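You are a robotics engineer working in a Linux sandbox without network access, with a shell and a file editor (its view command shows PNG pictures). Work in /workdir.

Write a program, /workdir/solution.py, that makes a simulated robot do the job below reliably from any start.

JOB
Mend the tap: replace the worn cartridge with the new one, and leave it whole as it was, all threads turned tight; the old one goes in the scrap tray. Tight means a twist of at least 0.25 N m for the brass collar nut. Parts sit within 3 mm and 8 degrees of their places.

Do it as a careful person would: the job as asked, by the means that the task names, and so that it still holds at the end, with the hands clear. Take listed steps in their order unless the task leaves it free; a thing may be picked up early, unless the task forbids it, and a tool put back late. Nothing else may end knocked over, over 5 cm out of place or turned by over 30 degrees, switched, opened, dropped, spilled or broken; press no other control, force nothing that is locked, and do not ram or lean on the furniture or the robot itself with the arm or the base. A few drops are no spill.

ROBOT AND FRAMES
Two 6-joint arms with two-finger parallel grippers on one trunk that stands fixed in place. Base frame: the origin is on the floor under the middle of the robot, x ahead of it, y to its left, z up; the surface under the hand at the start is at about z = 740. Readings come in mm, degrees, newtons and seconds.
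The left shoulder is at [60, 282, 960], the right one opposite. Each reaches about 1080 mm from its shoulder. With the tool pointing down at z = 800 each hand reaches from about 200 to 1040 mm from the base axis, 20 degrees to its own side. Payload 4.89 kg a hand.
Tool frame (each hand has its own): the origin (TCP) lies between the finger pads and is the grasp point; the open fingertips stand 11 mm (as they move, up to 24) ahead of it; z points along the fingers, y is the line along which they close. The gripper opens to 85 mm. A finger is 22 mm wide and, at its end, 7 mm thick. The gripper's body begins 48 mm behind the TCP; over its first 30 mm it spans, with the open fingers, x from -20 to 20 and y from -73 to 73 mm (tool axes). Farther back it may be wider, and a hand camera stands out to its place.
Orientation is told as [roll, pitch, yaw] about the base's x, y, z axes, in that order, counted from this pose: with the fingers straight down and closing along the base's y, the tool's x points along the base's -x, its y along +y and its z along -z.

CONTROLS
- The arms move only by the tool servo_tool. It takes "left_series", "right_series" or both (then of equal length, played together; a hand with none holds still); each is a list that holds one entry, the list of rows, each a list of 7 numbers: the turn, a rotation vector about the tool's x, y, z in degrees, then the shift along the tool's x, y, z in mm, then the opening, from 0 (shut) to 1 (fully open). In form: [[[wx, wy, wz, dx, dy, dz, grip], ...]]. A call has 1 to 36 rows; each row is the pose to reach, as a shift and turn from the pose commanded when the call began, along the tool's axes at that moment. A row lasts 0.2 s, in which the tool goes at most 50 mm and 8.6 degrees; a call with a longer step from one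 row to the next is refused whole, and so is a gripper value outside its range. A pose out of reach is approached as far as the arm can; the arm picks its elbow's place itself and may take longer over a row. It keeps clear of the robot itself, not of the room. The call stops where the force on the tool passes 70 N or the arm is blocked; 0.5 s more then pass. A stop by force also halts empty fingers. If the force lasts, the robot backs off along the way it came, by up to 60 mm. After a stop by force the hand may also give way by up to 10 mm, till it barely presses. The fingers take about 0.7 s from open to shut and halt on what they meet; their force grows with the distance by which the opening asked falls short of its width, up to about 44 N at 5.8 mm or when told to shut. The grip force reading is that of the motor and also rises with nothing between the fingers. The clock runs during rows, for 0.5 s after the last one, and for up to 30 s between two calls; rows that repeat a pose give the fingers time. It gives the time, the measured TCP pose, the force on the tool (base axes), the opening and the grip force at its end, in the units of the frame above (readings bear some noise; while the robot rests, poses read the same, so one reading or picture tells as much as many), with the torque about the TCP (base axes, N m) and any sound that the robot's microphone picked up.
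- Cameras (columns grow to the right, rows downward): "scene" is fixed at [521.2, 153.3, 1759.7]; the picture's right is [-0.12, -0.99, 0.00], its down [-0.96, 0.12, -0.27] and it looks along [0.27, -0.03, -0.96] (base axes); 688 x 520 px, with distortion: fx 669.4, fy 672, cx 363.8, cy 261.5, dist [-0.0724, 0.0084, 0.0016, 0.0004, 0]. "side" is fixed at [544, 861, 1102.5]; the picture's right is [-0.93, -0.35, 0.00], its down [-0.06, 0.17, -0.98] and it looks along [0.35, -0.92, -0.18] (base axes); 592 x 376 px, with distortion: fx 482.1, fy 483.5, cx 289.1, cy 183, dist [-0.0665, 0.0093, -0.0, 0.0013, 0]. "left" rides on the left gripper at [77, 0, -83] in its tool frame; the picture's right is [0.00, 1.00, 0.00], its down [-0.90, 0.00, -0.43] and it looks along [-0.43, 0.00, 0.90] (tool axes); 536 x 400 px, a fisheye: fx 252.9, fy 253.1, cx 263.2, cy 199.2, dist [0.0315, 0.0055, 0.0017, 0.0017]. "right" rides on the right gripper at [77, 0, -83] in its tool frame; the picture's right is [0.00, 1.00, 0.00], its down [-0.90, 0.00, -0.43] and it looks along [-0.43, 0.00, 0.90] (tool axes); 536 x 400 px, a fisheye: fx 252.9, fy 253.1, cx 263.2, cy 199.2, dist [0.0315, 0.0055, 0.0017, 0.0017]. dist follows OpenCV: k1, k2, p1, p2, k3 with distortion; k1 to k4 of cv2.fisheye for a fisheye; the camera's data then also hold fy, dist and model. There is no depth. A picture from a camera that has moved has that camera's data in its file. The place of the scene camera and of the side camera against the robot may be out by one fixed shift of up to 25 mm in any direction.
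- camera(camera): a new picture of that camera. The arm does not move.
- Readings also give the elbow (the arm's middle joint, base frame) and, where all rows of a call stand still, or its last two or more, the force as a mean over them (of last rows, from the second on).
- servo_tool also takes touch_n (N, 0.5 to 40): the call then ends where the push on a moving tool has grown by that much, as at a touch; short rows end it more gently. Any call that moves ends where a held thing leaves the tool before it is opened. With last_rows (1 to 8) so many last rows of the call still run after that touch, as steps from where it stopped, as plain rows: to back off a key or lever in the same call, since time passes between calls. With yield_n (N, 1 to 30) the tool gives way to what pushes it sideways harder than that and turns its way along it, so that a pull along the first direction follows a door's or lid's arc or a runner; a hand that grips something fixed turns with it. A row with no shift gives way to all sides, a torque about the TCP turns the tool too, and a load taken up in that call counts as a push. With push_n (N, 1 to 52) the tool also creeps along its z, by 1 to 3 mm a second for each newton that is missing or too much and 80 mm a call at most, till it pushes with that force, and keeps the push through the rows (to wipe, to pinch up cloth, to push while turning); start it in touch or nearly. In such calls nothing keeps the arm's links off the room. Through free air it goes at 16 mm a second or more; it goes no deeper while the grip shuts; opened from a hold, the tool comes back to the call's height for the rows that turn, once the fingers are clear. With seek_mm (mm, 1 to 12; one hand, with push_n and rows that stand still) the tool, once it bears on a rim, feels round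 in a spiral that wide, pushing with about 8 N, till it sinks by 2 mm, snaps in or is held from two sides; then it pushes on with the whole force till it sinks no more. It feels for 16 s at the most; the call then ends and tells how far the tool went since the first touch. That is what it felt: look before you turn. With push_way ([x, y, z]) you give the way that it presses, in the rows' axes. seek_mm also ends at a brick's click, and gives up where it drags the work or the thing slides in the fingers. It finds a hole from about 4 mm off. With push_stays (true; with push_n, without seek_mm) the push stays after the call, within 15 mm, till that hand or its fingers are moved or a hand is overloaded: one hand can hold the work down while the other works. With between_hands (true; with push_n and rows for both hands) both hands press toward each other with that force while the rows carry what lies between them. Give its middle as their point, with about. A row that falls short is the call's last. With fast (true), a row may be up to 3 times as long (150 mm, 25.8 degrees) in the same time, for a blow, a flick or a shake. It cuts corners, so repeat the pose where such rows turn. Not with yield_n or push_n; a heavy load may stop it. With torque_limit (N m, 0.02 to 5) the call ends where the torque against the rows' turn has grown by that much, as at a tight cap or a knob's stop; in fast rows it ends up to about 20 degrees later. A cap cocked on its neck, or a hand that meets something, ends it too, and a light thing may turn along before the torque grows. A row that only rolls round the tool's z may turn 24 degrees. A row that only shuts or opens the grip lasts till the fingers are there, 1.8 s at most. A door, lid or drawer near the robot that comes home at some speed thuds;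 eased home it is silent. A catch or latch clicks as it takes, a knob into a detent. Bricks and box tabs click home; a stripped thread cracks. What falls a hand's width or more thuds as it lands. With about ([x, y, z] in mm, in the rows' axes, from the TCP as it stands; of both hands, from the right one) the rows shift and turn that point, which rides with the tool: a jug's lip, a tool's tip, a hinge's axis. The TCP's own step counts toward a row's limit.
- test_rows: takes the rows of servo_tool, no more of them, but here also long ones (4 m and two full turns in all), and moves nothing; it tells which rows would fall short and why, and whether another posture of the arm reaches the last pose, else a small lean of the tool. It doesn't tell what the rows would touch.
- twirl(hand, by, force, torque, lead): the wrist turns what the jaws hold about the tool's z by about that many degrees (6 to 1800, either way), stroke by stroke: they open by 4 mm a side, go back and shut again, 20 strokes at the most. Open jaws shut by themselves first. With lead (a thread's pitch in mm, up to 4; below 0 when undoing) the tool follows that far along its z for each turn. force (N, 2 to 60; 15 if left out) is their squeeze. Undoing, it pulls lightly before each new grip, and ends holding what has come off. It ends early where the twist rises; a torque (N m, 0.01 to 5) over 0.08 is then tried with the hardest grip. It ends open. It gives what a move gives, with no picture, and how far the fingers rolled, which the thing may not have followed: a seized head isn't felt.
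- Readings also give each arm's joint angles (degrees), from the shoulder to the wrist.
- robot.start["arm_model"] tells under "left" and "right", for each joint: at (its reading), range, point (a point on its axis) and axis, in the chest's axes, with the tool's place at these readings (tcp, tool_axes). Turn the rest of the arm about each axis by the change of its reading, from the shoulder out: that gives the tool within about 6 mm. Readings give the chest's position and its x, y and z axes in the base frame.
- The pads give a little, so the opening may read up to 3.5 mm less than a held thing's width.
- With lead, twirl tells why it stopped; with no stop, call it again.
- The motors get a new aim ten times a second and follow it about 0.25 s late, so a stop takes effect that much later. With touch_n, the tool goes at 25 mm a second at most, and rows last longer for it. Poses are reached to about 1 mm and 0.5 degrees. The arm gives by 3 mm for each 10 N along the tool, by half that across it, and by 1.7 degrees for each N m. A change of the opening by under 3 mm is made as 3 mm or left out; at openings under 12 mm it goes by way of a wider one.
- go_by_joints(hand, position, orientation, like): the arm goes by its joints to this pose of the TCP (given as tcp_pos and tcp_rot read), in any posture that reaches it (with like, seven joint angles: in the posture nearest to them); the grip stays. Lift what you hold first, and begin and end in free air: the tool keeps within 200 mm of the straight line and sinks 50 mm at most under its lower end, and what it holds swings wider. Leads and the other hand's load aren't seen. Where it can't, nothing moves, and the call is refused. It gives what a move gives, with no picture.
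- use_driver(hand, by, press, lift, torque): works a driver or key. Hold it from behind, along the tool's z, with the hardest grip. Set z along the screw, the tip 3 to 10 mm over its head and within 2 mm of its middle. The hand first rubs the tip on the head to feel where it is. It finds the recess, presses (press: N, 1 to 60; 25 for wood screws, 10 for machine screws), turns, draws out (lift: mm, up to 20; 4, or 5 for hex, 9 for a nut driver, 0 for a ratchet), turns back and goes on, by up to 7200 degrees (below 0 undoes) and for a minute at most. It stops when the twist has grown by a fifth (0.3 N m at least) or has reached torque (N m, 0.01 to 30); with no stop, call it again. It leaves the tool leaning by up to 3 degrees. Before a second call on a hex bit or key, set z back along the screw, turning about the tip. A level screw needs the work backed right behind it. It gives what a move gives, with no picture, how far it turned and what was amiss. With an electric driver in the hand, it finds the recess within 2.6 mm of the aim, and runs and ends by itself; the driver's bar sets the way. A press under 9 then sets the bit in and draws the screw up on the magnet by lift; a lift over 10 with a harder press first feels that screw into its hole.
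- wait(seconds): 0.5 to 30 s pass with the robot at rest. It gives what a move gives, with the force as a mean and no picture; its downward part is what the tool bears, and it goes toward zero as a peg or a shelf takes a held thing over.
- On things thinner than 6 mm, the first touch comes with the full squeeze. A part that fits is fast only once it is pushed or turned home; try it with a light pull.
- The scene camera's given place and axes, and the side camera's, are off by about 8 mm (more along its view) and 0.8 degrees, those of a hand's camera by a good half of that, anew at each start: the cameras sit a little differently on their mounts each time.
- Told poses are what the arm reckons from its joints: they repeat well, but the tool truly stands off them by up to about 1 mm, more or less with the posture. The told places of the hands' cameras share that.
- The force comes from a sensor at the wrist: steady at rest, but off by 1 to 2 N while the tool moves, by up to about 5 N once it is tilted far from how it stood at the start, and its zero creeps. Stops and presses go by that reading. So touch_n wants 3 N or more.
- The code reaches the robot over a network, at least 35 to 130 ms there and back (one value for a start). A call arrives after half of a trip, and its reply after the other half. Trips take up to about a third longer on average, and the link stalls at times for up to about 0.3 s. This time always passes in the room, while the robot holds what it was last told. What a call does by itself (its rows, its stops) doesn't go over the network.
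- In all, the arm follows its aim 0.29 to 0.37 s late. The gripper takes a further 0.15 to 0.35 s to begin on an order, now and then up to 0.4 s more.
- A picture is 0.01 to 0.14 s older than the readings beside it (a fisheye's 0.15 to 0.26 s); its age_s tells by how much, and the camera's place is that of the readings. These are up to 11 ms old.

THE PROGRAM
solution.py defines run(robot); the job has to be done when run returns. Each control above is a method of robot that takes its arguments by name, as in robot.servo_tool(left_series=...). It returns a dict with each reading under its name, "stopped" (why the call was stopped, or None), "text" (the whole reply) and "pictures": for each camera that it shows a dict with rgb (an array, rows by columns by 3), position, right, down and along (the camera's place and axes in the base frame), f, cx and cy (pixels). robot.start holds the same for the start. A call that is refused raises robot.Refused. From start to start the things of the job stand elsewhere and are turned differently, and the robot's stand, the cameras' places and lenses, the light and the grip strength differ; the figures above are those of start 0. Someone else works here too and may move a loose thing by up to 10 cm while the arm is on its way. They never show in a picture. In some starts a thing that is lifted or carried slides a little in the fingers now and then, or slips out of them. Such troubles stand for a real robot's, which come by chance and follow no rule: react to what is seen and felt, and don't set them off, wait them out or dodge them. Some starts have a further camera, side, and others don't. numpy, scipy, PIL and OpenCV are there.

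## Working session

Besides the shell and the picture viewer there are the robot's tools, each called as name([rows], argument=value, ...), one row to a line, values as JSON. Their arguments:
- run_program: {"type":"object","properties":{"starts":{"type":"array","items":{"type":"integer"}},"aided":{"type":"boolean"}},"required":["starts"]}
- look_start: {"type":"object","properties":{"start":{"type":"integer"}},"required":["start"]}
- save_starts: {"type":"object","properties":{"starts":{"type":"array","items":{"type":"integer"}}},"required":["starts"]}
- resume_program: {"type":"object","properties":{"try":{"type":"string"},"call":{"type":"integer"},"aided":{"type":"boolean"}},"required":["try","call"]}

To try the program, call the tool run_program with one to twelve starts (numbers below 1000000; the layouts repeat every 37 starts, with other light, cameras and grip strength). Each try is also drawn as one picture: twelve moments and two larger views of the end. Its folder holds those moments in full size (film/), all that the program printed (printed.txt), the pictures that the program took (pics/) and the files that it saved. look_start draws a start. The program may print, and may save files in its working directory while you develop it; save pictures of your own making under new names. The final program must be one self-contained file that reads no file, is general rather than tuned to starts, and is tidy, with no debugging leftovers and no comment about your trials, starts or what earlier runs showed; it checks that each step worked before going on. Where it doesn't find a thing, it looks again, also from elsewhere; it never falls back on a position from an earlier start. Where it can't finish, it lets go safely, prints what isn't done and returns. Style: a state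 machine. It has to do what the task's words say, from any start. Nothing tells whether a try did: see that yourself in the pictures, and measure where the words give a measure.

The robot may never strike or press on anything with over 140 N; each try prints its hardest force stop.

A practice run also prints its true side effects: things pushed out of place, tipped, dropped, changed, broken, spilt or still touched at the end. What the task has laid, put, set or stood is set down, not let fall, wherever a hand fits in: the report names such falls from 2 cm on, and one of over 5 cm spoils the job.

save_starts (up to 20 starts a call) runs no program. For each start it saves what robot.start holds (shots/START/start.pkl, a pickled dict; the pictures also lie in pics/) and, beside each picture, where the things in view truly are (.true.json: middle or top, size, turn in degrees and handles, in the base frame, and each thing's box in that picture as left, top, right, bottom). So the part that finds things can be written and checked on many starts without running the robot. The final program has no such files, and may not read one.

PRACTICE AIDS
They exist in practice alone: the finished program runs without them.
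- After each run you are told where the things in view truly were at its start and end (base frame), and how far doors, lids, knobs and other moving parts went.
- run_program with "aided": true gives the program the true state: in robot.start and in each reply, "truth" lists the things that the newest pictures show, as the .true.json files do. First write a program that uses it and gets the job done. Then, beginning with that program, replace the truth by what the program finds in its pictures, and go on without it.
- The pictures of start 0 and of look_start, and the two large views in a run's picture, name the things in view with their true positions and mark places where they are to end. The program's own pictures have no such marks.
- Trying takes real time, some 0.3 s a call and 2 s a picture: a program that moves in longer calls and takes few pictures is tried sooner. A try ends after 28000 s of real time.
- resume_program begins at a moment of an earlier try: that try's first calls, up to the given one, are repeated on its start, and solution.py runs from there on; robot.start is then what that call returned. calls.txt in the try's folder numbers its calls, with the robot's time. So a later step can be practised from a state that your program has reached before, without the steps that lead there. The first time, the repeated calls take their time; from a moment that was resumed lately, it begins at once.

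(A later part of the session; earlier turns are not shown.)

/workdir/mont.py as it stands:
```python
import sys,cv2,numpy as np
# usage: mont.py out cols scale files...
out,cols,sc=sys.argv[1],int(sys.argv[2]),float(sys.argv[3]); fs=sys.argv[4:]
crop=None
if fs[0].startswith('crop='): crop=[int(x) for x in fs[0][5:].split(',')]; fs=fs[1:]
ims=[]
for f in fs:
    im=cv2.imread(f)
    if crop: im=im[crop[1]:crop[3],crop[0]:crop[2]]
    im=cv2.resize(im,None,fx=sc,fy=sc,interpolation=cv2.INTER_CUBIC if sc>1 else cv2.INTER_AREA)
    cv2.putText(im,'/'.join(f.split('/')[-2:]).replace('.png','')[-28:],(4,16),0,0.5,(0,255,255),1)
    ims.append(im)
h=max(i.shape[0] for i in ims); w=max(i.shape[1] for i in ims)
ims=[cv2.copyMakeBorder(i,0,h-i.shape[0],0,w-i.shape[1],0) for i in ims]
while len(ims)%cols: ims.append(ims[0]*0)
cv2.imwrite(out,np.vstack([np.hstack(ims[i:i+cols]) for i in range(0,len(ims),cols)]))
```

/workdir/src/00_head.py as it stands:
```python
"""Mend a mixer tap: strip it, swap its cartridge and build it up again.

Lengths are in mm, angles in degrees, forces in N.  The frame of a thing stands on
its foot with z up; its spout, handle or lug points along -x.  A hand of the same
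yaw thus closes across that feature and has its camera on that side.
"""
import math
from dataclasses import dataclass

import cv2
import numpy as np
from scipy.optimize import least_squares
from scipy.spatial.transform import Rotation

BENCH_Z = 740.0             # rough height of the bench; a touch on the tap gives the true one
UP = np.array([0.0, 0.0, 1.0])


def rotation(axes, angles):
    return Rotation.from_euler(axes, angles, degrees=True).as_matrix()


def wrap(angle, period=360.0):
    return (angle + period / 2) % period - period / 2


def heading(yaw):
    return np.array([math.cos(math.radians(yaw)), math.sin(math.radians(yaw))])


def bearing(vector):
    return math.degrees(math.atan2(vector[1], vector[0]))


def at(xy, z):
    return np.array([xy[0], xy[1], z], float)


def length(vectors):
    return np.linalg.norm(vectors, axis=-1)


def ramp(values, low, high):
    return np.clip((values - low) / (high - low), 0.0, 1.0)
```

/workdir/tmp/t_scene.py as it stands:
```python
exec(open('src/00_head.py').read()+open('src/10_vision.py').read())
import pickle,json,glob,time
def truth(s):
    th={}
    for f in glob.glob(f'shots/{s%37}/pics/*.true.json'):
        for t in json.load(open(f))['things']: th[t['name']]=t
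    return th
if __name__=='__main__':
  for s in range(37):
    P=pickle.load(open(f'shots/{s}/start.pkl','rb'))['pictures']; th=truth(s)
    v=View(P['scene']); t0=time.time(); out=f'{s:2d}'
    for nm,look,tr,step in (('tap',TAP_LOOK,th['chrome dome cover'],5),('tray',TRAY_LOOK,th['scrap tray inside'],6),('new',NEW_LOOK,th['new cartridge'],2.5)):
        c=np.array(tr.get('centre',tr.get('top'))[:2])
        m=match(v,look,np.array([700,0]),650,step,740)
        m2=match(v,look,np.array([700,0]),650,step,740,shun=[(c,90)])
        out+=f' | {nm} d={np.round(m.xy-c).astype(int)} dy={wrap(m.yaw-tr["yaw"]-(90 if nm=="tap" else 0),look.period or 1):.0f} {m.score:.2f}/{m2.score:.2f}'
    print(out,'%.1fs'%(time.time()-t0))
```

```bash
cd /workdir && cut -c1-260 runs/010_start3/printed.txt | head -220; cat shots/0/pics/*scene.true.json | head -c 3500
```

```text
park t=2.7 p [ 379.2 -480.  1079.6] e [-0.8  0.  -0.4] rpy [ 0.2 -0.2  0. ] F [-0.2 -0.1  0.4] T [ 0.   -0.02  0.01] w 85.1 ff 0.1  
top lever t=12.4 p [731.3 116.4 907.9] e [0. 0. 0.] rpy [ 0.   0.1 -1. ] F [0.3 0.  0.8] T [-0.01  0.04  0.  ] w 19.9 ff 0.0 stopped in row 7 (left hand): the force on the tool changed by as much as was asked; the commanded pose now li 
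grip lever t=18.4 p [731.  116.4 886.5] e [ 0.  -0.1  0.5] rpy [ 0.  -0.1 -1. ] F [0.2 0.1 0.4] T [-0.05  0.08 -0.01] w 44.0 ff 45.2  
pulled t=20.7 p [730.7 116.9 902.5] e [-0.3  0.4  0.5] rpy [ 0.  -0.2 -1. ] F [ 0.2  0.  -1. ] T [-0.01  0.01  0.  ] w 44.0 ff 45.0  {'heard': 'pop'}
down t=27.6 p [620.1 290.2 765.5] e [0. 0. 0.] rpy [ 0.  -0.1 -1. ] F [ 0.4 -0.6 -0.1] T [ 0.06 -0.01  0.  ] w 44.0 ff 45.2 stopped in row 6 (left hand): the force on the tool changed by as much as was asked; the commanded pose now li 
cross t=39.7 p [730.6 116.5 851.8] e [-0.4  0.  -0.2] rpy [ 0.2 -0.1 88.8] F [-0.1 -0.2  0.4] T [-0.02  0.02  0.  ] w 54.0 ff 45.6  
top dome t=51.8 p [730.4 116.5 882.6] e [0. 0. 0.] rpy [-0.1 -0.1 -1.2] F [-0.1  0.3  1. ] T [-0.06  0.01  0.01] w 30.0 ff 0.0 stopped in row 9 (left hand): the force on the tool changed by as much as was asked; the commanded pose now li 
grip dome t=57.6 p [730.5 116.5 852.2] e [-0.1  0.   0.2] rpy [-0.2 -0.1 -0.7] F [-0.2 -0.   0.7] T [ 0.01 -0.03 -0.01] w 54.0 ff 44.8  
pulled t=59.9 p [730.7 116.3 867.4] e [ 0.1 -0.2 -0.6] rpy [-0.2 -0.1 -0.7] F [-0.1  0.2 -0.2] T [-0.04 -0.01  0.  ] w 54.0 ff 45.3  {'heard': 'pop'}
down t=68.9 p [719.3 290.2 760.5] e [0. 0. 0.] rpy [ 0.1  0.2 -0.7] F [-0.3  0.2  1.3] T [-0.04 -0.03  0.  ] w 54.0 ff 45.0 stopped in row 8 (left hand): the force on the tool changed by as much as was asked; the commanded pose now li 
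top ring t=81.2 p [730.4 116.8 877. ] e [0. 0. 0.] rpy [ 0.1 -0.1 -1.2] F [-0.3  0.2  0.3] T [-0.03 -0.04  0.01] w 28.0 ff 0.0 stopped in row 8 (left hand): the force on the tool changed by as much as was asked; the commanded pose now li 
grip ring t=86.5 p [730.1 116.3 868.5] e [-0.5 -0.2  0. ] rpy [ 0.1 -0.1 -0.7] F [0.  0.  0.5] T [ 0.   -0.01  0.01] w 33.6 ff 45.7  
pulled t=88.7 p [730.3 116.5 884.5] e [-0.3  0.   0. ] rpy [ 0.1 -0.1 -0.7] F [-0.5  0.2  0. ] T [-0.04 -0.07 -0.01] w 33.6 ff 46.3  
down t=96.2 p [719.5 399.5 763.8] e [0. 0. 0.] rpy [-0.3 -0.1 -0.8] F [-0.3 -0.1  0.9] T [ 0.01 -0.05  0.  ] w 33.6 ff 45.6 stopped in row 7 (left hand): the force on the tool changed by as much as was asked; the commanded pose now li 
top nut t=108.8 p [729.9 116.  868.4] e [0. 0. 0.] rpy [ 0.3  0.2 -1.3] F [-0.1  0.2  0.8] T [-0.04 -0.02  0.01] w 34.4 ff 0.1 stopped in row 7 (left hand): the force on the tool changed by as much as was asked; the commanded pose now li 
grip nut t=114.2 p [730.7 116.6 852.3] e [0.1 0.1 0.3] rpy [-0.3 -0.1 -0.8] F [-0.3 -0.3  1.6] T [0.04 0.06 0.01] w 48.4 ff 45.7  
break t=115.3 p [730.7 116.6 852.3] e [0.1 0.1 0.3] rpy [-0.3 -0.1  0. ] F [0.  0.3 3.8] T [-0.04  0.21 -0.1 ] w 48.4 ff 45.4  
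break t=116.4 p [730.7 116.6 852.3] e [0.1 0.1 0.3] rpy [-0.3 -0.1  0.9] F [0.  0.3 3.9] T [ 0.34  0.07 -0.01] w 48.4 ff 45.4  
break t=117.4 p [730.7 116.6 852.3] e [0.1 0.1 0.3] rpy [-0.2 -0.1  1.9] F [-1.1  1.   4.4] T [-0.43  0.05 -0.03] w 48.4 ff 45.0  
break t=118.5 p [730.7 116.6 852.3] e [0.1 0.1 0.3] rpy [-0.2 -0.1  4. ] F [-0.6 -0.1  3.7] T [-0.2   0.06 -0.07] w 48.4 ff 45.2  
break t=119.6 p [730.7 116.6 852.3] e [0.1 0.1 0.3] rpy [-0.2 -0.2  9.2] F [0.6 1.  3.3] T [-0.08  0.1   0.05] w 48.4 ff 45.3  
break t=120.6 p [730.7 116.6 852.3] e [0.1 0.1 0.3] rpy [-0.2 -0.2 19.1] F [-1.3  0.1  4.9] T [-0.19 -0.03 -0.02] w 48.4 ff 45.3  
twirl t=191.1 p [730.4 116.4 855.7] e [0. 0. 0.] rpy [  0.   -0.4 139. ] F [-0.2 -0.4 -0.1] T [0.05 0.01 0.  ] w 71.7 ff 0.0  {'fingers rolled': -840.0, 'strokes': 6}
twirl t=240.6 p [731.5 115.7 862.2] e [0. 0. 0.] rpy [  0.2   0.4 138.7] F [ 0.1 -0.4 -0.7] T [0.06 0.01 0.  ] w 48.4 ff 45.5 it has come off its thread and is still held {'fingers rolled': -540.0, 'strokes': 4}
down t=252.1 p [620.  399.3 769.2] e [0. 0. 0.] rpy [-0.1  0.1 -0.8] F [ 0.2 -0.3 -0.2] T [0.03 0.03 0.01] w 48.4 ff 45.2 stopped in row 4 (left hand): the force on the tool changed by as much as was asked; the commanded pose now li 
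top worn t=265.3 p [729.9 116.7 899.8] e [0. 0. 0.] rpy [ 0.3  0.1 -1.2] F [ 0.3 -0.2  0.8] T [0.02 0.06 0.02] w 0.0 ff 33.2 stopped in row 5 (left hand): the force on the tool changed by as much as was asked; the commanded pose now li 
grip worn t=270.2 p [730.2 116.7 882.3] e [-0.4  0.2  0.3] rpy [-0.3 -0.4 -0.7] F [ 0.2 -0.8  0.3] T [0.15 0.04 0.03] w 8.7 ff 45.7  
pulled t=273.3 p [730.2 116.7 897.5] e [-0.4  0.2 -0.5] rpy [ 0.  -0.3 -0.7] F [ -0.5   2.1 -14.7] T [ 0.11  0.04 -0.01] w 8.7 ff 46.0  
down t=281.1 p [618.8 499.1 816.2] e [0. 0. 0.] rpy [-0.2 -0.4 -0.7] F [0.5 0.3 0.6] T [-0.03  0.02  0.01] w 8.7 ff 45.9 stopped in row 6 (left hand): the force on the tool changed by as much as was asked; the commanded pose now li 
{'name': 'new cartridge', 'centre': [531.0, 27.0, 775.0], 'size': [35.0, 38.0, 70.0], 'yaw': -154.0, 'tilt': 0, 'foot_top_z': [740.0, 810.0]}
fetch t=296.1 p [529.9  25.4 816. ] e [-1.8 -0.3  0. ] rpy [ -0.2   0.  -64.1] F [ 0.2 -0.   0.2] T [0.01 0.04 0.01] w 8.7 ff 46.0  
over t=299.6 p [730.2 116.2 930. ] e [-0.4 -0.3  0. ] rpy [-0.2  0.3 -1.4] F [ 0.1  0.1 -0.1] T [-0.04  0.02  0.  ] w 8.7 ff 45.5  
     T {'name': 'new cartridge', 'centre': [729.0, 117.0, 888.0], 'size': [35.0, 38.0, 70.0], 'yaw': -91.0, 'tilt': 0, 'foot_top_z': [853.0, 924.0]}
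  pre t=300.8 p [732.9 115.7 924.1] e [-0.7 -0.8 -0.9] rpy [-0.1  0.3 -0.9] F [ 0.  -0.5  0.2] T [0.06 0.   0.  ] w 8.7 ff 45.7  
probe cart 3 0 0 t=303.1 p [731.6 115.8 911.1] e [0. 0. 0.] rpy [-0.1  0.7 -0.9] F [-1.7  0.1 -0.8] T [0.03 0.2  0.  ] w 8.7 ff 46.2 stopped in row 8 (left hand): the force on the tool changed by as much as was asked; the commanded pose now li 
  pre t=305.2 p [733.5 116.9 925.2] e [0.9 0.4 0.2] rpy [ 0.2 -0.6 -1.4] F [ 0.2 -0.1 -0.8] T [0.01 0.02 0.  ] w 8.7 ff 45.6  
probe cart 2 0 0 t=307.3 p [733.6 117.3 913.8] e [0. 0. 0.] rpy [ 0.2 -0.6 -1.4] F [-0.4  0.   1.2] T [-0.01 -0.1   0.01] w 8.7 ff 45.8 stopped in row 8 (left hand): the force on the tool changed by as much as was asked; the commanded pose now li 
  pre t=309.5 p [731.8 116.4 925. ] e [ 0.2 -0.1  0. ] rpy [-0.3  0.  -0.8] F [-0.2 -0.3 -0.9] T [ 0.04 -0.04  0.01] w 8.7 ff 45.8  
probe cart 1 0 0 t=312.3 p [731.3 116.1 905.2] e [0. 0. 0.] rpy [-0.2  0.4 -0.8] F [0.3 0.  1. ] T [0.02 0.08 0.04] w 8.7 ff 45.7 stopped in row 11 (left hand): the force on the tool changed by as much as was asked; the commanded pose now l 
  pre t=314.6 p [731.6 116.2 924.8] e [ 1.  -0.3 -0.2] rpy [ 0.2 -0.6 13.9] F [ 0.  -0.1 -0.5] T [ 0.02 -0.01 -0.01] w 8.7 ff 45.9  
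probe cart 0 0 15 t=317.3 p [730.7 116.1 905.3] e [0. 0. 0.] rpy [ 0.3 -0.2 13.8] F [-0.3 -0.1  1. ] T [-0.14  0.1   0.03] w 8.7 ff 45.4 stopped in row 11 (left hand): the force on the tool changed by as much as was asked; the commanded pose now l 
  pre t=319.6 p [731.8 116.9 925. ] e [1.2 0.4 0. ] rpy [-0.2 -0.1  7.3] F [-0.1 -0.3 -0.1] T [ 0.04 -0.02 -0.01] w 8.7 ff 45.9  
probe cart 0 0 8 t=322.4 p [730.9 116.7 905.5] e [0. 0. 0.] rpy [-0.2  0.   7.3] F [ 0.2 -0.6  0.7] T [0.02 0.07 0.02] w 8.7 ff 46.1 stopped in row 11 (left hand): the force on the tool changed by as much as was asked; the commanded pose now l 
  pre t=324.5 p [730.9 116.8 924.3] e [ 0.3  0.3 -0.7] rpy [-0.2 -0.1  2.8] F [ 0.2  0.  -0.4] T [0.   0.02 0.01] w 8.7 ff 45.9  
probe cart 0 0 4 t=327.4 p [730.9 116.6 905.1] e [0. 0. 0.] rpy [-0.2 -0.1  2.8] F [0.  0.  0.4] T [-0.03  0.04  0.  ] w 8.7 ff 45.9 stopped in row 11 (left hand): the force on the tool changed by as much as was asked; the commanded pose now l 
  pre t=329.5 p [730.9 116.8 924.8] e [ 0.3  0.3 -0.2] rpy [ 0.3 -0.1 -1. ] F [ 0.5 -0.7 -0.7] T [ 0.1   0.07 -0.01] w 8.7 ff 46.3  
probe cart 0 0 0 t=332.4 p [730.5 116.7 904.9] e [0. 0. 0.] rpy [ 0.3 -0.1 -0.9] F [ 0.3 -0.7 -0.2] T [0.03 0.   0.01] w 8.7 ff 45.9 stopped in row 11 (left hand): the force on the tool changed by as much as was asked; the commanded pose now l 
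push 10 t=333.8 p [730.6 116.7 904.9] e [0. 0. 0.] rpy [ 0.3 -0.1 -0.9] F [-1.2  0.5  8.4] T [0.04 0.13 0.02] w 8.7 ff 45.7  
push 20 t=335.3 p [730.8 116.2 900.2] e [0. 0. 0.] rpy [ 0.3 -0.2 -0.9] F [-2.4  0.6 13.6] T [0.09 0.2  0.  ] w 8.7 ff 46.1  
push 35 t=336.8 p [730.6 115.9 888. ] e [0. 0. 0.] rpy [ 0.2 -0.3 -1. ] F [-3.5  0.2 19.3] T [0.07 0.14 0.01] w 8.7 ff 45.9  
     T {'name': 'new cartridge', 'centre': [730.0, 116.0, 847.0], 'size': [35.0, 38.0, 70.0], 'yaw': -91.0, 'tilt': 0, 'foot_top_z': [811.0, 882.0]}
open t=338.7 p [730.6 115.8 887.6] e [ 0.  -0.1 -0.4] rpy [ 0.3 -0.2 -0.9] F [ 0.1 -0.   0.4] T [0.01 0.03 0.01] w 33.6 ff 0.0  
top new t=344.5 p [730.9 117.1 894.7] e [0. 0. 0.] rpy [-0.3  0.  -1. ] F [ 0.7 -0.6  0.3] T [-0.02 -0.12  0.01] w 8.7 ff 45.7 stopped in row 10 (left hand): the force on the tool changed by as much as was asked; the commanded pose now l 
     T {'name': 'new cartridge', 'centre': [729.0, 117.0, 862.0], 'size': [35.0, 38.0, 70.0], 'yaw': -91.0, 'tilt': 0, 'foot_top_z': [827.0, 897.0]}
fetch t=352.4 p [618.8 400.3 765.2] e [-1.2  0.3  1.2] rpy [ 0.4  0.3 -0.7] F [ 0.1 -0.4  0.1] T [0.03 0.02 0.  ] w 47.9 ff 45.0  
over t=356.1 p [729.9 113.6 914.1] e [-0.7 -2.9 -0.9] rpy [ 0.6  0.2 -1. ] F [ 1.  -1.6 -0.8] T [0.17 0.12 0.  ] w 47.9 ff 45.5  
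  pre t=357.3 p [732.9 116.6 904.3] e [-0.7  0.1 -0.7] rpy [ 0.2  0.2 -0.9] F [ 0.2  0.  -0.4] T [0.   0.02 0.02] w 47.9 ff 45.1  
probe nut 3 0 0 t=358.8 p [733.7 115.9 901.4] e [0. 0. 0.] rpy [ 0.1  0.1 -0.9] F [ 0.5 -1.7  1.2] T [-0.04  0.    0.02] w 47.9 ff 45.6 stopped in row 5 (left hand): the force on the tool changed by as much as was asked; the commanded pose now li 
  pre t=360.8 p [732.7 117.5 905.4] e [0.1 1.  0.4] rpy [ 0.2  0.2 -0.9] F [ 0.6 -0.4 -0.6] T [ 0.05  0.09 -0.01] w 47.9 ff 45.4  
probe nut 2 0 0 t=362.2 p [732.9 116.6 901.7] e [0. 0. 0.] rpy [-0.1  0.  -1. ] F [ 0.6 -0.8  0.2] T [0.   0.04 0.02] w 47.9 ff 44.9 stopped in row 4 (left hand): the force on the tool changed by as much as was asked; the commanded pose now li 
  pre t=364.1 p [731.1 117.6 905. ] e [-0.5  1.1  0. ] rpy [ 0.  0. -1.] F [ 0.4 -0.4 -0.7] T [0.05 0.04 0.  ] w 47.9 ff 44.9  
probe nut 1 0 0 t=365.6 p [731.4 116.3 901.6] e [0. 0. 0.] rpy [-0.1 -0.2 -1. ] F [ 0.6 -1.8  1.9] T [-0.05  0.07  0.  ] w 47.9 ff 45.1 stopped in row 5 (left hand): the force on the tool changed by as much as was asked; the commanded pose now li 
  pre t=367.5 p [730.8 117.3 904.4] e [ 0.2  0.8 -0.6] rpy [ 0.5  0.3 -1. ] F [ 0.4 -0.5 -0.6] T [0.06 0.05 0.  ] w 47.9 ff 45.3  
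probe nut 0 0 0 t=369.0 p [731.  116.5 901.9] e [0. 0. 0.] rpy [ 0.3  0.2 -1. ] F [ 0.6 -0.8  1.1] T [-0.02  0.06 -0.01] w 47.9 ff 45.3 stopped in row 4 (left hand): the force on the tool changed by as much as was asked; the commanded pose now li 
     T {'name': 'brass collar nut', 'centre': [732.0, 117.0, 885.0], 'size': [48.0, 48.0, 17.0], 'yaw': 89.0, 'tilt': 0, 'foot_top_z': [877.0, 894.0]}
twirl t=391.4 p [730.5 114.8 906.7] e [0. 0. 0.] rpy [ 0.4  0.4 18.9] F [-0.   0.2  3. ] T [0.02 0.06 0.  ] w 0.0 ff 36.7 the grip shut on nothing {'fingers rolled': 160.0, 'strokes': 2}
     T {'name': 'brass collar nut', 'centre': [725.0, 125.0, 860.0], 'size': [48.0, 48.0, 17.0], 'yaw': -70.0, 'tilt': 45, 'foot_top_z': [837.0, 883.0]}
top nut t=399.6 p [731.6 105.  888.5] e [0. 0. 0.] rpy [-1.7 -1.  -1.4] F [ 1.8 -3.   4. ] T [-0.05  0.01 -0.02] w 36.4 ff 9.4 stopped in row 5 (left hand): the force on the tool changed by as much as was asked; the commanded pose now li 
fetch t=408.1 p [719.7 401.8 763.3] e [-0.3  1.8 -0.2] rpy [ 0.  0. -1.] F [ 0.3 -0.8  1.4] T [0.03 0.04 0.01] w 33.6 ff 45.5  
over t=411.9 p [730.6 116.9 912.3] e [ 0.   0.4 -2.7] rpy [ 0.1  0.1 -0.9] F [-0.1 -0.2 -0.5] T [ 0.03 -0.02  0.01] w 33.6 ff 46.0  
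  pre t=413.0 p [733.7 117.9 902.9] e [ 0.1  1.4 -2.1] rpy [ 0.   0.1 -1. ] F [ 0.3 -0.4  0.2] T [0.06 0.04 0.  ] w 33.6 ff 46.0  
probe ring 3 0 0 t=414.9 p [734.3 117.8 894.2] e [0. 0. 0.] rpy [ 0.   0.1 -1. ] F [0.7 0.  0.9] T [0.   0.07 0.  ] w 33.6 ff 45.9 stopped in row 7 (left hand): the force on the tool changed by as much as was asked; the commanded pose now li 
  pre t=417.1 p [732.3 115.9 904.5] e [-0.3 -0.6 -0.5] rpy [ 0.   0.1 -1. ] F [ 1.   0.1 -0.2] T [-0.02  0.13  0.  ] w 33.6 ff 46.2  
probe ring 2 0 0 t=419.1 p [731.9 116.2 893.8] e [0. 0. 0.] rpy [ 0.   0.1 -1. ] F [0.8 0.2 1.2] T [-0.03  0.07  0.01] w 33.6 ff 46.3 stopped in row 8 (left hand): the force on the tool changed by as much as was asked; the commanded pose now li 
  pre t=421.3 p [732.  116.1 905. ] e [ 0.4 -0.4  0. ] rpy [ 0.1  0.1 -1. ] F [0.5 0.  0.3] T [0.   0.07 0.  ] w 33.6 ff 45.8  
probe ring 1 0 0 t=423.4 p [731.4 117.2 894. ] e [0. 0. 0.] rpy [-0.1 -0.1 -0.9] F [0.9 0.  0.5] T [0.03 0.11 0.01] w 33.6 ff 45.7 stopped in row 8 (left hand): the force on the tool changed by as much as was asked; the commanded pose now li 
  pre t=425.5 p [731.4 116.  905.1] e [ 0.8 -0.5  0.1] rpy [ 0.4 -0.1 -0.9] F [ 1.   0.1 -0.1] T [0.   0.14 0.  ] w 33.6 ff 45.6  
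probe ring 0 0 0 t=427.6 p [730.7 115.9 893.7] e [0. 0. 0.] rpy [ 0.4 -0.1 -0.9] F [ 0.7 -0.2  0.5] T [0.03 0.1  0.01] w 33.6 ff 46.0 stopped in row 7 (left hand): the force on the tool changed by as much as was asked; the commanded pose now li 
top ring t=433.2 p [734.5 107.9 892.4] e [0. 0. 0.] rpy [-2.2 -1.4 -1.4] F [ 1.5 -1.6  2. ] T [ 0.01 -0.03  0.02] w 28.3 ff 0.5 stopped in row 4 (left hand): the force on the tool changed by as much as was asked; the commanded pose now li 
     T {'name': 'red stop ring', 'centre': [848.0, 155.0, 744.0], 'size': [34.0, 34.0, 8.0], 'yaw': 159.0, 'tilt': 0, 'foot_top_z': [740.0, 748.0]}
fetch t=440.6 p [719.  291.2 763.5] e [-1.   1.2 -0.5] rpy [ 0.1  0.2 -1.1] F [0.5 0.  0.2] T [-0.02  0.03  0.01] w 54.0 ff 45.3  
over t=444.6 p [730.6 118.4 913.2] e [ 0.   1.9 -1.8] rpy [ 0.1  0.2 -1.1] F [ 0.4 -0.2  0. ] T [0.02 0.05 0.  ] w 54.0 ff 45.6  
  pre t=446.6 p [733.7 117.7 903.6] e [ 0.1  1.2 -1.4] rpy [ 0.2  0.2 -1.1] F [ 0.5  0.1 -0.3] T [-0.02  0.06  0.02] w 54.0 ff 45.2  
probe dome 3 0 0 t=448.5 p [734.5 117.4 894.7] e [0. 0. 0.] rpy [ 0.1  0.1 -1.1] F [ 1.  -0.6  1.2] T [-0.05  0.07  0.  ] w 54.0 ff 45.4 stopped in row 7 (left hand): the force on the tool changed by as much as was asked; the commanded pose now li 
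  pre t=450.6 p [732.1 116.7 904.9] e [-0.5  0.2 -0.1] rpy [ 0.2  0.2 -1.1] F [ 0.6  0.2 -0.4] T [-0.01  0.08 -0.01] w 54.0 ff 44.2  
probe dome 2 0 0 t=452.6 p [731.7 116.  894.2] e [0. 0. 0.] rpy [-0.2 -0.1 -1.1] F [ 0.2 -0.5 -0.4] T [ 0.05  0.02 -0.01] w 54.0 ff 45.4 stopped in row 7 (left hand): the force on the tool changed by as much as was asked; the commanded pose now li 
  pre t=454.8 p [732.  117.1 904.8] e [ 0.4  0.6 -0.2] rpy [ 0.4  0.4 -0.6] F [ 0.2 -0.3 -0.1] T [0.04 0.   0.  ] w 54.0 ff 45.6  
probe dome 1 0 0 t=456.9 p [732.4 116.5 894.2] e [0. 0. 0.] rpy [ 0.   0.  -0.6] F [ 0.7 -0.2  0.2] T [0.02 0.1  0.01] w 54.0 ff 45.5 stopped in row 7 (left hand): the force on the tool changed by as much as was asked; the commanded pose now li 
  pre t=459.0 p [729.6 116.9 904.7] e [-1.   0.4 -0.3] rpy [ 0.6 -0.1 -1.1] F [ 0.3  0.2 -0.3] T [-0.03  0.03  0.  ] w 54.0 ff 45.0  
probe dome 0 0 0 t=461.0 p [730.1 116.2 894.2] e [0. 0. 0.] rpy [ 0.3  0.1 -1.1] F [ 0.6 -0.7  0.4] T [0.03 0.03 0.01] w 54.0 ff 45.2 stopped in row 7 (left hand): the force on the tool changed by as much as was asked; the commanded pose now li 
push 10 t=462.5 p [731.6 116.1 892.9] e [0. 0. 0.] rpy [-0.3 -0.7 -1.1] F [ 2.4 -1.6  7.3] T [-0.2  -0.18  0.04] w 54.0 ff 45.5  
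push 20 t=464.0 p [732.3 116.9 891.7] e [0. 0. 0.] rpy [-0.3 -1.1 -1. ] F [ 3.1 -0.  16.5] T [-0.21 -0.22  0.06] w 54.0 ff 45.0  
push 35 t=465.4 p [732.1 118.4 888.7] e [0. 0. 0.] rpy [-0.3 -1.1 -1. ] F [ 0.4  4.3 29.3] T [-0.27 -0.09  0.06] w 54.3 ff 45.8  
top dome t=472.1 p [727.6 115.6 877.9] e [0. 0. 0.] rpy [ 0.5  1.  -1.1] F [ 0.  -0.3  1.2] T [0.01 0.06 0.03] w 45.1 ff 46.0 stopped in row 4 (left hand): the force on the tool changed by as much as was asked; the commanded pose now li 
     T {'name': 'chrome dome cover', 'centre': [861.0, 327.0, 767.0], 'size': [54.0, 54.0, 32.0], 'yaw': -169.0, 'tilt': 90, 'foot_top_z': [735.0, 800.0]}
fetch t=479.7 p [620.5 289.7 767.8] e [ 0.5 -0.3  2.8] rpy [ 0.4  0.1 -0.8] F [-1.1 -0.9 11.6] T [0.15 0.07 0.06] w 45.1 ff 42.6  
over t=483.1 p [731.2 115.8 914.2] e [ 0.6 -0.7 -0.8] rpy [ 0.1  0.1 -0.9] F [ 0.1  0.2 -0.9] T [-0.05 -0.02  0.01] w 45.1 ff 42.3  
  pre t=484.2 p [734.3 116.  907.3] e [ 0.7 -0.5 -0.7] rpy [ 0.1  0.1 -0.9] F [ 0.1  0.2 -1.3] T [-0.02 -0.02  0.01] w 45.1 ff 42.6  
probe lever 3 0 0 t=486.8 p [734.2 116.  889.5] e [0. 0. 0.] rpy [ 0.2  0.1 -0.9] F [0.  0.  0.7] T [0.05 0.05 0.02] w 45.1 ff 42.7 stopped in row 10 (left hand): the force on the tool changed by as much as was asked; the commanded pose now l 
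  pre t=489.0 p [733.3 116.4 908. ] e [ 0.7 -0.1  0. ] rpy [ 0.1  0.1 -0.9] F [ 0.2 -0.2 -1.2] T [ 0.01 -0.01  0.  ] w 45.1 ff 41.9  
probe lever 2 0 0 t=491.6 p [733.4 116.4 889.5] e [0. 0. 0.] rpy [ 0.1  0.1 -0.9] F [ 1.2 -0.4  0.8] T [0.03 0.06 0.02] w 45.1 ff 42.2 stopped in row 10 (left hand): the force on the tool changed by as much as was asked; the commanded pose now l 
  pre t=493.8 p [731.7 116.7 907.7] e [ 0.1  0.2 -0.3] rpy [-0.4  0.1 -1.4] F [ 0.4  0.2 -1. ] T [-0.03  0.01  0.  ] w 45.1 ff 42.6  
probe lever 1 0 0 t=496.5 p [731.1 116.9 889.6] e [0. 0. 0.] rpy [-0.4  0.1 -1.4] F [ 0.  -0.1  0.9] T [ 0.01 -0.01  0.02] w 45.1 ff 41.5 stopped in row 11 (left hand): the force on the tool changed by as much as was asked; the commanded pose now l 
  pre t=498.8 p [731.1 116.9 907.9] e [ 0.5  0.4 -0.1] rpy [ 0.2  0.  11. ] F [ 0.3 -0.2 -1.1] T [0.02 0.02 0.01] w 45.1 ff 42.1  
probe lever 0 0 12 t=501.7 p [730.8 116.8 881.4] e [ 0.2  0.3 -0.6] rpy [ 0.2  0.  11. ] F [ 0.5 -0.1 -1.3] T [0.01 0.03 0.02] w 45.1 ff 43.2  
  pre t=504.1 p [730.8 116.1 907.8] e [ 0.2 -0.4 -0.2] rpy [ 0.1 -0.1  5.2] F [ 0.2  0.1 -1.7] T [-0.02  0.01  0.01] w 45.1 ff 42.5  
probe lever 0 0 6 t=506.7 p [731.  116.2 889.4] e [0. 0. 0.] rpy [0.1 0.  5.2] F [ 0.4 -0.4  1.5] T [0.04 0.1  0.01] w 45.1 ff 42.4 stopped in row 11 (left hand): the force on the tool changed by as much as was asked; the commanded pose now l 
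  pre t=508.9 p [730.2 116.5 908.2] e [-0.4  0.   0.2] rpy [ 0.1 -0.1 -0.9] F [ 0.5  0.1 -1.5] T [-0.03  0.03  0.  ] w 45.1 ff 42.4  
probe lever 0 0 0 t=511.7 p [730.7 116.4 881.3] e [ 0.1 -0.1 -0.7] rpy [ 0.1 -0.1 -0.9] F [ 0.6 -0.1 -1. ] T [0.   0.06 0.01] w 45.1 ff 42.2  
push 10 t=513.2 p [730.3 116.3 865.5] e [0. 0. 0.] rpy [ 0.2 -0.1 -0.9] F [ 0.7 -0.2 -1. ] T [-0.01  0.05  0.02] w 45.1 ff 42.3  
push 20 t=514.7 p [730.7 116.4 864.7] e [0. 0. 0.] rpy [ 0.2 -0.3 -1. ] F [-0.9  0.6 14.2] T [ 0.08  0.11 -0.1 ] w 44.8 ff 42.0  
push 35 t=516.1 p [731.6 116.4 858. ] e [0. 0. 0.] rpy [ 0.1 -0.5 -1.2] F [-1.3  0.6 23.6] T [ 0.11  0.03 -0.16] w 44.0 ff 38.6  
top lever t=524.6 p [729.8 116.6 885.3] e [ -0.8   0.1 -13.7] rpy [ 0.1  0.4 -0.7] F [ 0.4 -0.2  2.5] T [-0.01  0.03  0.01] w 19.9 ff 0.1  
     T {'name': 'chrome tap lever', 'centre': [697.0, 118.0, 852.0], 'size': [44.0, 107.0, 29.0], 'yaw': -92.0, 'tilt': 0, 'foot_top_z': [838.0, 867.0]}
real 605.3924353122711
{"time_s": 0.0, "things": [{"name": "new cartridge", "centre": [776.0, 62.0, 775.0], "size": [35.0, 38.0, 70.0], "yaw": 113.0, "tilt": 0, "foot_top_z": [740.0, 810.0], "box": [408, 260, 434, 288]}, {"name": "chrome dome cover", "centre": [840.0, 199.0, 844.0], "size": [54.0, 54.0, 32.0], "yaw": -83.0, "tilt": 0, "foot_top_z": [828.0, 860.0], "box": [303, 211, 342, 244]}, {"name": "chrome tap lever", "centre": [808.0, 195.0, 875.0], "size": [44.0, 107.0, 29.0], "yaw": -83.0, "tilt": 0, "foot_top_z": [861.0, 890.0], "box": [304, 200, 340, 276]}, {"name": "scrap tray inside", "top": [860.0, -129.0, 744.0], "size": [128.0, 98.0], "yaw": -95.0}]}
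```

```bash
cd /workdir && python3 mont.py tmp/a.png 3 1 runs/010_start3/h_{worn,new,nut,ring,dome,lever}.png && python3 mont.py tmp/b.png 3 1 runs/010_start3/lay_{worn,new,nut,ring,dome,lever}.png
```

```text
(no output)
```

View /workdir/start0/pics/000_scene.png

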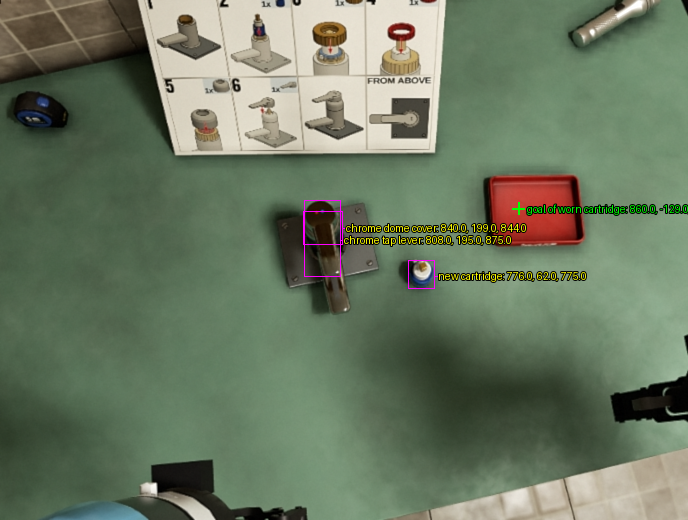

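View /workdir/tmp/a.png

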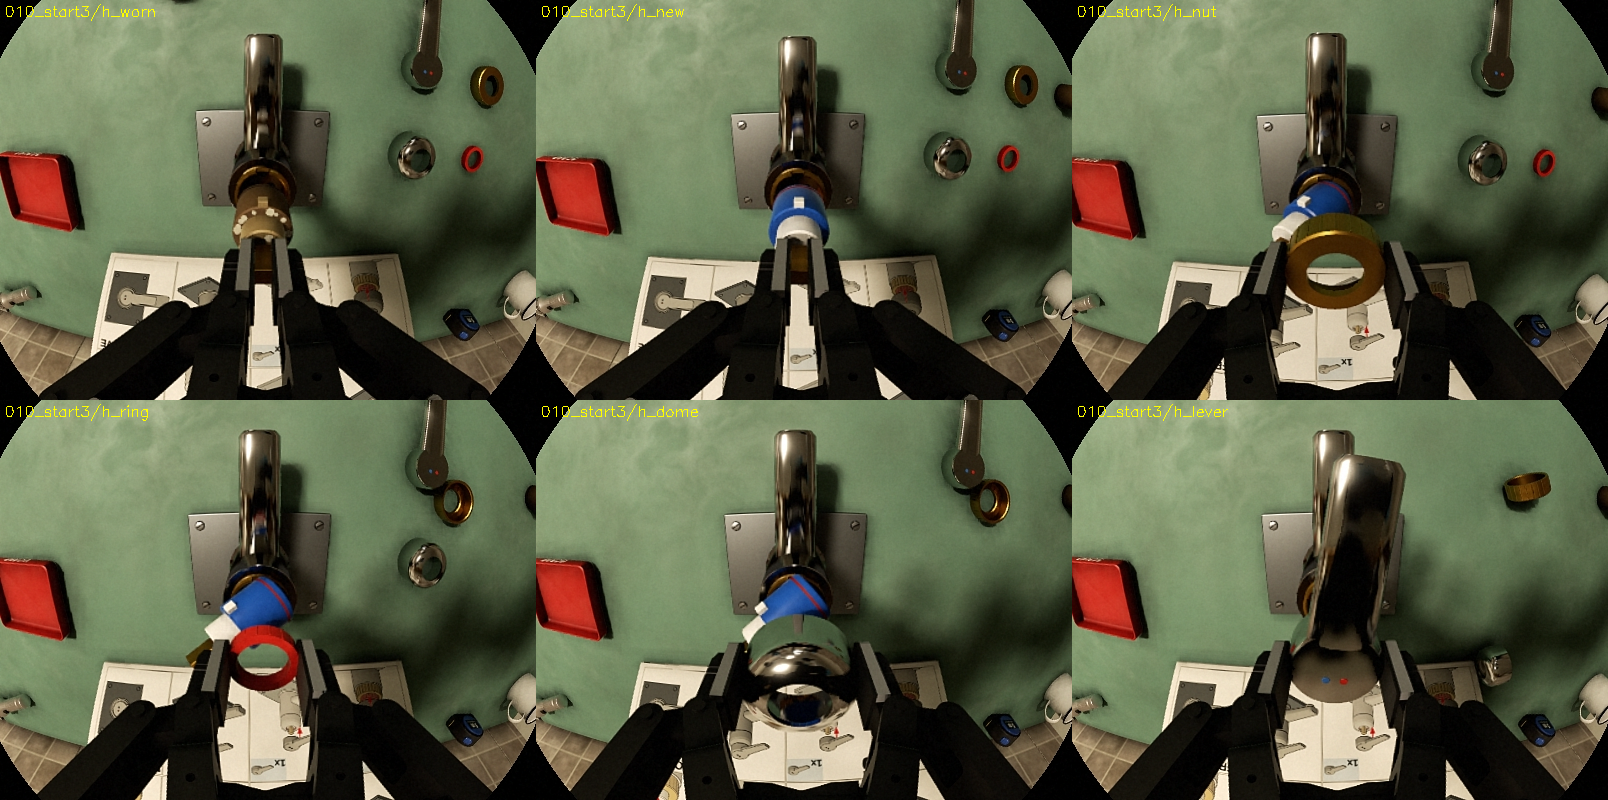

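View /workdir/tmp/b.png

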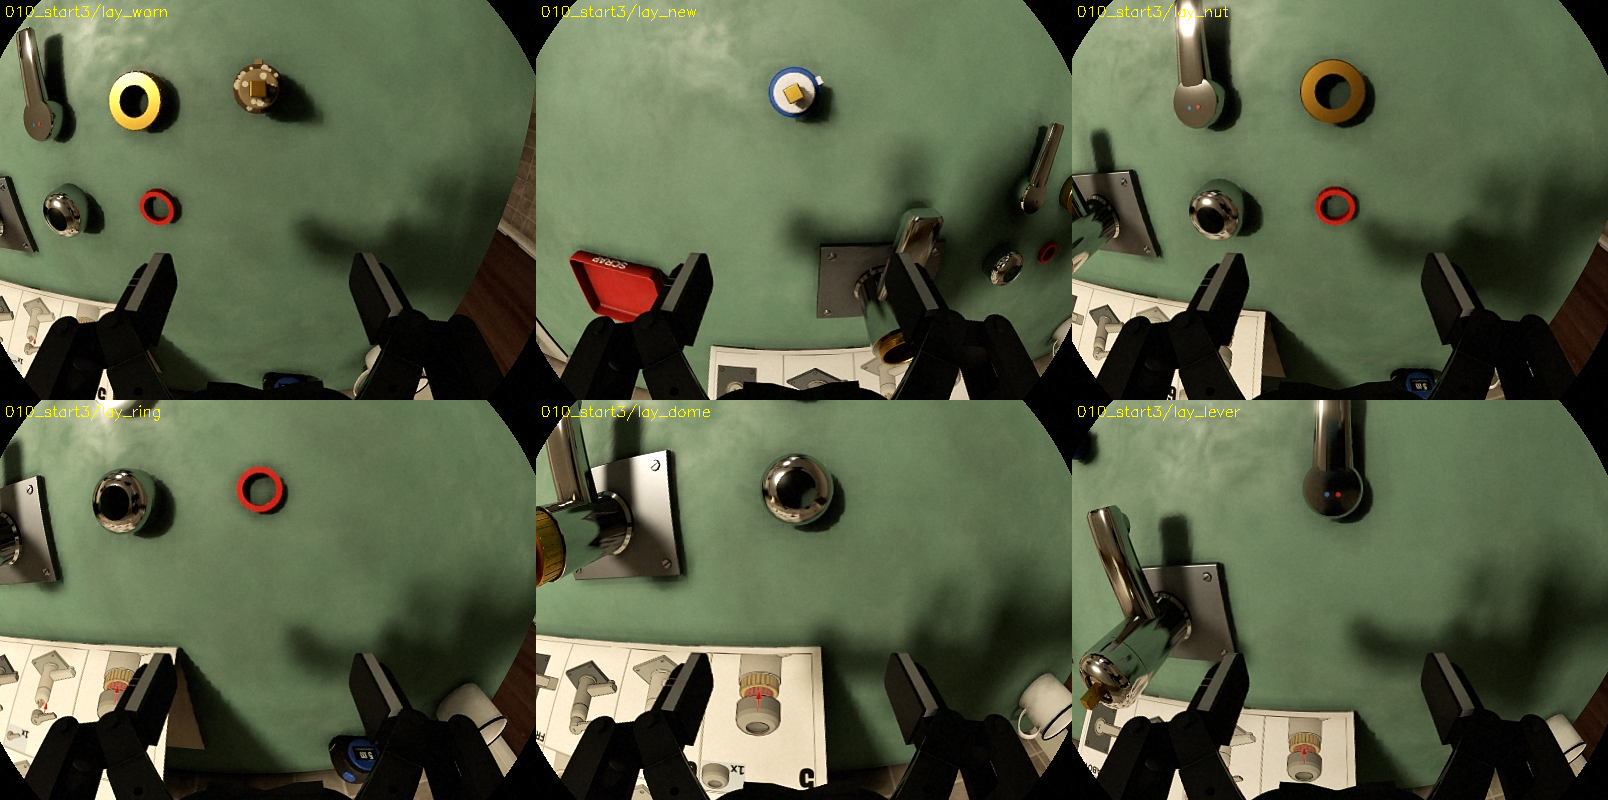

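```bash
cd /workdir && cat > tmp/reach.py <<'E'
__name__='x'
exec(open('tmp/t_scene.py').read())
for s in range(37):
    th=truth(s); st=pickle.load(open(f'shots/{s}/start.pkl','rb'))
    tap=np.array(th['chrome dome cover']['centre'][:2]); new=np.array(th['new cartridge']['centre'][:2]); tr=np.array(th['scrap tray inside']['top'][:2])
    yaw=th['chrome dome cover']['yaw']+90
    d=lambda p:(int(length(p-[60,420])),int(length(p-[60,-420])))
    loc=lambda p:(at(p-tap,0)@rotation('z',yaw))[:2].round().astype(int)
    print(s,'tap',tap,yaw,d(tap),'new',d(new),loc(new),wrap(th['new cartridge']['yaw']+90-yaw),'tray',d(tr),loc(tr),wrap(th['scrap tray inside']['yaw']-yaw,180), np.round(st['left_tcp_pos']),np.round(st['right_tcp_pos']),'side' in st['pictures'])
print(st['arm_model']['left'])
E
python3 tmp/reach.py
```

```text
0 tap [840. 199.] 7.0 (810, 995) new (800, 863) [ -80 -128] -164.0 tray (970, 851) [ -20 -328] 78.0 [ 482.  286. 1170.] [ 544. -135. 1079.] True
1 tap [777.  50.] -8.0 (806, 857) new (865, 739) [ -17 -174] -11.0 tray (716, 662) [-156 -117] -47.0 [ 556.  284. 1151.] [ 515. -223. 1095.] True
2 tap [756.  66.] -11.0 (780, 848) new (715, 637) [-140 -159] 109.0 tray (855, 720) [  -1 -196] 28.0 [ 503.  247. 1139.] [ 660. -285. 1070.] True
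3 tap [731. 117.] -1.0 (736, 859) new (613, 649) [-198  -93] -63.0 tray (941, 724) [  30 -332] 83.0 [ 615.  286. 1141.] [ 633. -213. 1095.] True
4 tap [792. 288.] 7.0 (743, 1018) new (754, 875) [ -62 -165] 148.0 tray (953, 907) [  55 -349] 67.0 [ 614.  443. 1067.] [ 469.  -73. 1152.] True
5 tap [800. 219.] 13.0 (766, 977) new (861, 1074) [107   2] -61.0 tray (860, 821) [ -70 -249] -61.0 [ 615.  457. 1155.] [ 549. -115. 1120.] True
6 tap [745.  48.] -4.0 (779, 829) new (646, 752) [-132   31] 144.0 tray (910, 782) [  53 -174] -85.0 [ 516.  218. 1114.] [ 617. -251. 1096.] True
7 tap [830. 110.] -7.0 (830, 934) new (968, 859) [  63 -222] -71.0 tray (915, 682) [ -76 -344] 81.0 [ 527.  190. 1156.] [ 605. -271. 1141.] True
8 tap [683. 330.] 11.0 (629, 975) new (478, 815) [-182  -37] 23.0 tray (795, 798) [  -9 -331] -66.0 [ 612.  508. 1120.] [ 560.   22. 1070.] True
9 tap [786. 111.] -1.0 (789, 899) new (899, 797) [  10 -214] -53.0 tray (957, 699) [ -40 -366] 78.0 [ 580.  274. 1106.] [ 536. -166. 1066.] True
10 tap [736. 117.] 0.0 (740, 863) new (735, 649) [-128 -188] -176.0 tray (981, 776) [  73 -332] 62.0 [ 500.  254. 1163.] [ 530. -181. 1110.] True
11 tap [836. 224.] 6.0 (800, 1008) new (901, 1067) [ 93 -39] 59.0 tray (906, 887) [ -10 -244] 24.0 [ 590.  352. 1095.] [ 548. -115. 1139.] True
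12 tap [886.  82.] -2.0 (892, 966) new (756, 799) [-170  -48] 93.0 tray (960, 766) [ -82 -285] 0.0 [ 590.  208. 1075.] [ 590. -166. 1102.] True
13 tap [723. 278.] 5.0 (678, 962) new (742, 862) [   0 -165] 151.0 tray (772, 684) [-102 -347] -62.0 [ 459.  322. 1165.] [ 473.  -30. 1105.] True
14 tap [ 877. -142.] -14.0 (991, 863) new (1121, 833) [  58 -184] -10.0 tray (910, 674) [-147 -120] -56.0 [ 472.   44. 1124.] [ 573. -340. 1167.] True
15 tap [880. 144.] -2.0 (865, 995) new (736, 968) [-110   88] -147.0 tray (928, 820) [ -50 -258] -67.0 [ 527.  291. 1165.] [ 534. -170. 1116.] True
16 tap [797. 304.] 15.0 (746, 1033) new (786, 944) [ -31 -138] 6.0 tray (884, 846) [ -71 -337] 76.0 [ 508.  430. 1109.] [ 470.  -69. 1149.] True
17 tap [719. 192.] 10.0 (697, 899) new (730, 786) [ -53 -135] -98.0 tray (895, 799) [  21 -297] -78.0 [ 641.  347. 1136.] [ 546. -128. 1142.] True
18 tap [862. 276.] 6.0 (814, 1061) new (794, 924) [ -76 -136] -64.0 tray (1014, 970) [  61 -336] -69.0 [ 564.  481. 1142.] [ 463. -102. 1158.] True
19 tap [827. 455.] 14.0 (767, 1163) new (611, 881) [-230 -164] 124.0 tray (824, 1107) [  19 -138] 1.0 [ 445.  585. 1153.] [ 474.   21. 1104.] True
20 tap [858. 348.] 9.0 (801, 1107) new (817, 1022) [ -23 -122] 33.0 tray (897, 946) [ -25 -294] -83.0 [ 572.  520. 1105.] [ 474.   -6. 1112.] True
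21 tap [820.  68.] -8.0 (837, 903) new (889, 842) [  12 -116] 86.0 tray (866, 689) [ -87 -246] -76.0 [ 490.  271. 1151.] [ 599. -288. 1146.] True
22 tap [799.  31.] -9.0 (835, 865) new (809, 611) [-149 -225] 94.0 tray (975, 775) [  44 -235] 81.0 [ 565.  202. 1150.] [ 614. -319. 1089.] True
23 tap [826. 337.] 10.0 (770, 1076) new (795, 995) [ -19 -121] 17.0 tray (974, 1028) [  91 -293] 64.0 [ 551.  490. 1158.] [ 474.   -5. 1171.] True
24 tap [831. 330.] 15.0 (776, 1075) new (840, 1003) [  -6 -155] -8.0 tray (934, 933) [ -25 -336] 70.0 [ 625.  425. 1155.] [ 553.  -95. 1104.] True
25 tap [899. 217.] 4.0 (863, 1053) new (895, 952) [ -29 -152] 120.0 tray (725, 813) [-207 -122] -76.0 [ 588.  376. 1114.] [ 555.  -84. 1102.] True
26 tap [756.  10.] -4.0 (807, 818) new (933, 819) [  75 -124] 106.0 tray (655, 599) [-227  -68] 52.0 [ 535.  166. 1141.] [ 534. -282. 1124.] True
27 tap [758. 240.] 6.0 (720, 960) new (594, 836) [-146  -19] 112.0 tray (899, 830) [  23 -315] 82.0 [ 540.  347. 1101.] [ 548. -120. 1137.] True
28 tap [745. 279.] 10.0 (699, 978) new (679, 810) [-104 -147] -27.0 tray (833, 834) [ -13 -280] 84.0 [ 553.  522. 1174.] [ 473.  -45. 1134.] True
29 tap [889. 100.] -2.0 (888, 978) new (739, 867) [-153   17] -121.0 tray (922, 814) [ -68 -214] -73.0 [ 511.  228. 1158.] [ 523. -202. 1101.] True
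30 tap [772. 108.] -3.0 (777, 886) new (650, 643) [-214 -124] 140.0 tray (865, 771) [  -4 -200] -80.0 [ 569.  355. 1154.] [ 546. -126. 1152.] True
31 tap [837. 116.] -12.0 (834, 943) new (724, 853) [-115  -19] -161.0 tray (890, 761) [ -22 -253] 66.0 [ 612.  350. 1134.] [ 540. -153. 1096.] True
32 tap [863. 230.] 1.0 (825, 1033) new (612, 865) [-223   -3] -24.0 tray (869, 817) [ -78 -281] -55.0 [ 565.  486. 1154.] [ 557.  -52. 1092.] True
33 tap [815. 357.] 11.0 (757, 1083) new (619, 813) [-223 -152] -118.0 tray (836, 988) [   5 -196] -4.0 [ 480.  513. 1103.] [ 558.  -46. 1092.] True
34 tap [748. -73.] -12.0 (846, 770) new (961, 730) [  51 -152] -135.0 tray (972, 585) [ -44 -302] -61.0 [ 471.   56. 1143.] [ 637. -456. 1076.] True
35 tap [718. 291.] 8.0 (670, 968) new (661, 810) [ -85 -151] 81.0 tray (773, 753) [ -64 -303] -50.0 [ 553.  459. 1167.] [ 474.  -18. 1108.] True
36 tap [860.  71.] -8.0 (872, 938) new (728, 691) [-212 -133] 150.0 tray (1073, 822) [  60 -350] -89.0 [ 529.  267. 1108.] [ 529. -184. 1106.] True
{'at': [2.27, -2.07, 0.01, 97.15, 95.04, 89.95, 2.26], 'range': [[-170.0, 170.0], [-95.0, 112.0], [0.0, 0.0], [2.0, 164.0], [-66.0, 273.0], [-170.0, 170.0], [-175.0, 175.0]], 'point': [[60.0, 420.0, 0.0], [54.5, 282.1, 0.0], [54.5, 282.1, 0.0], [44.4, 413.6, 424.7], [434.5, 398.1, 390.0], [429.5, 271.2, 390.0], [529.3, 267.2, 290.0]], 'axis': [[0.0, 0.0, -1.0], [0.0397, 0.9992, 0.0], [0.0, 0.0, 0.0], [0.0397, 0.9992, 0.0], [-0.0397, -0.9992, 0.0], [0.9992, -0.0397, -0.0006], [0.0006, 0.0009, 1.0]], 'slides': [False, False, False, False, False, False, False], 'tcp': [529.2, 267.0, 147.9], 'tool_axes': [[-1.0, 0.0003, 0.0006], [0.0003, 1.0, -0.0009], [-0.0006, -0.0009, -1.0]]}
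```

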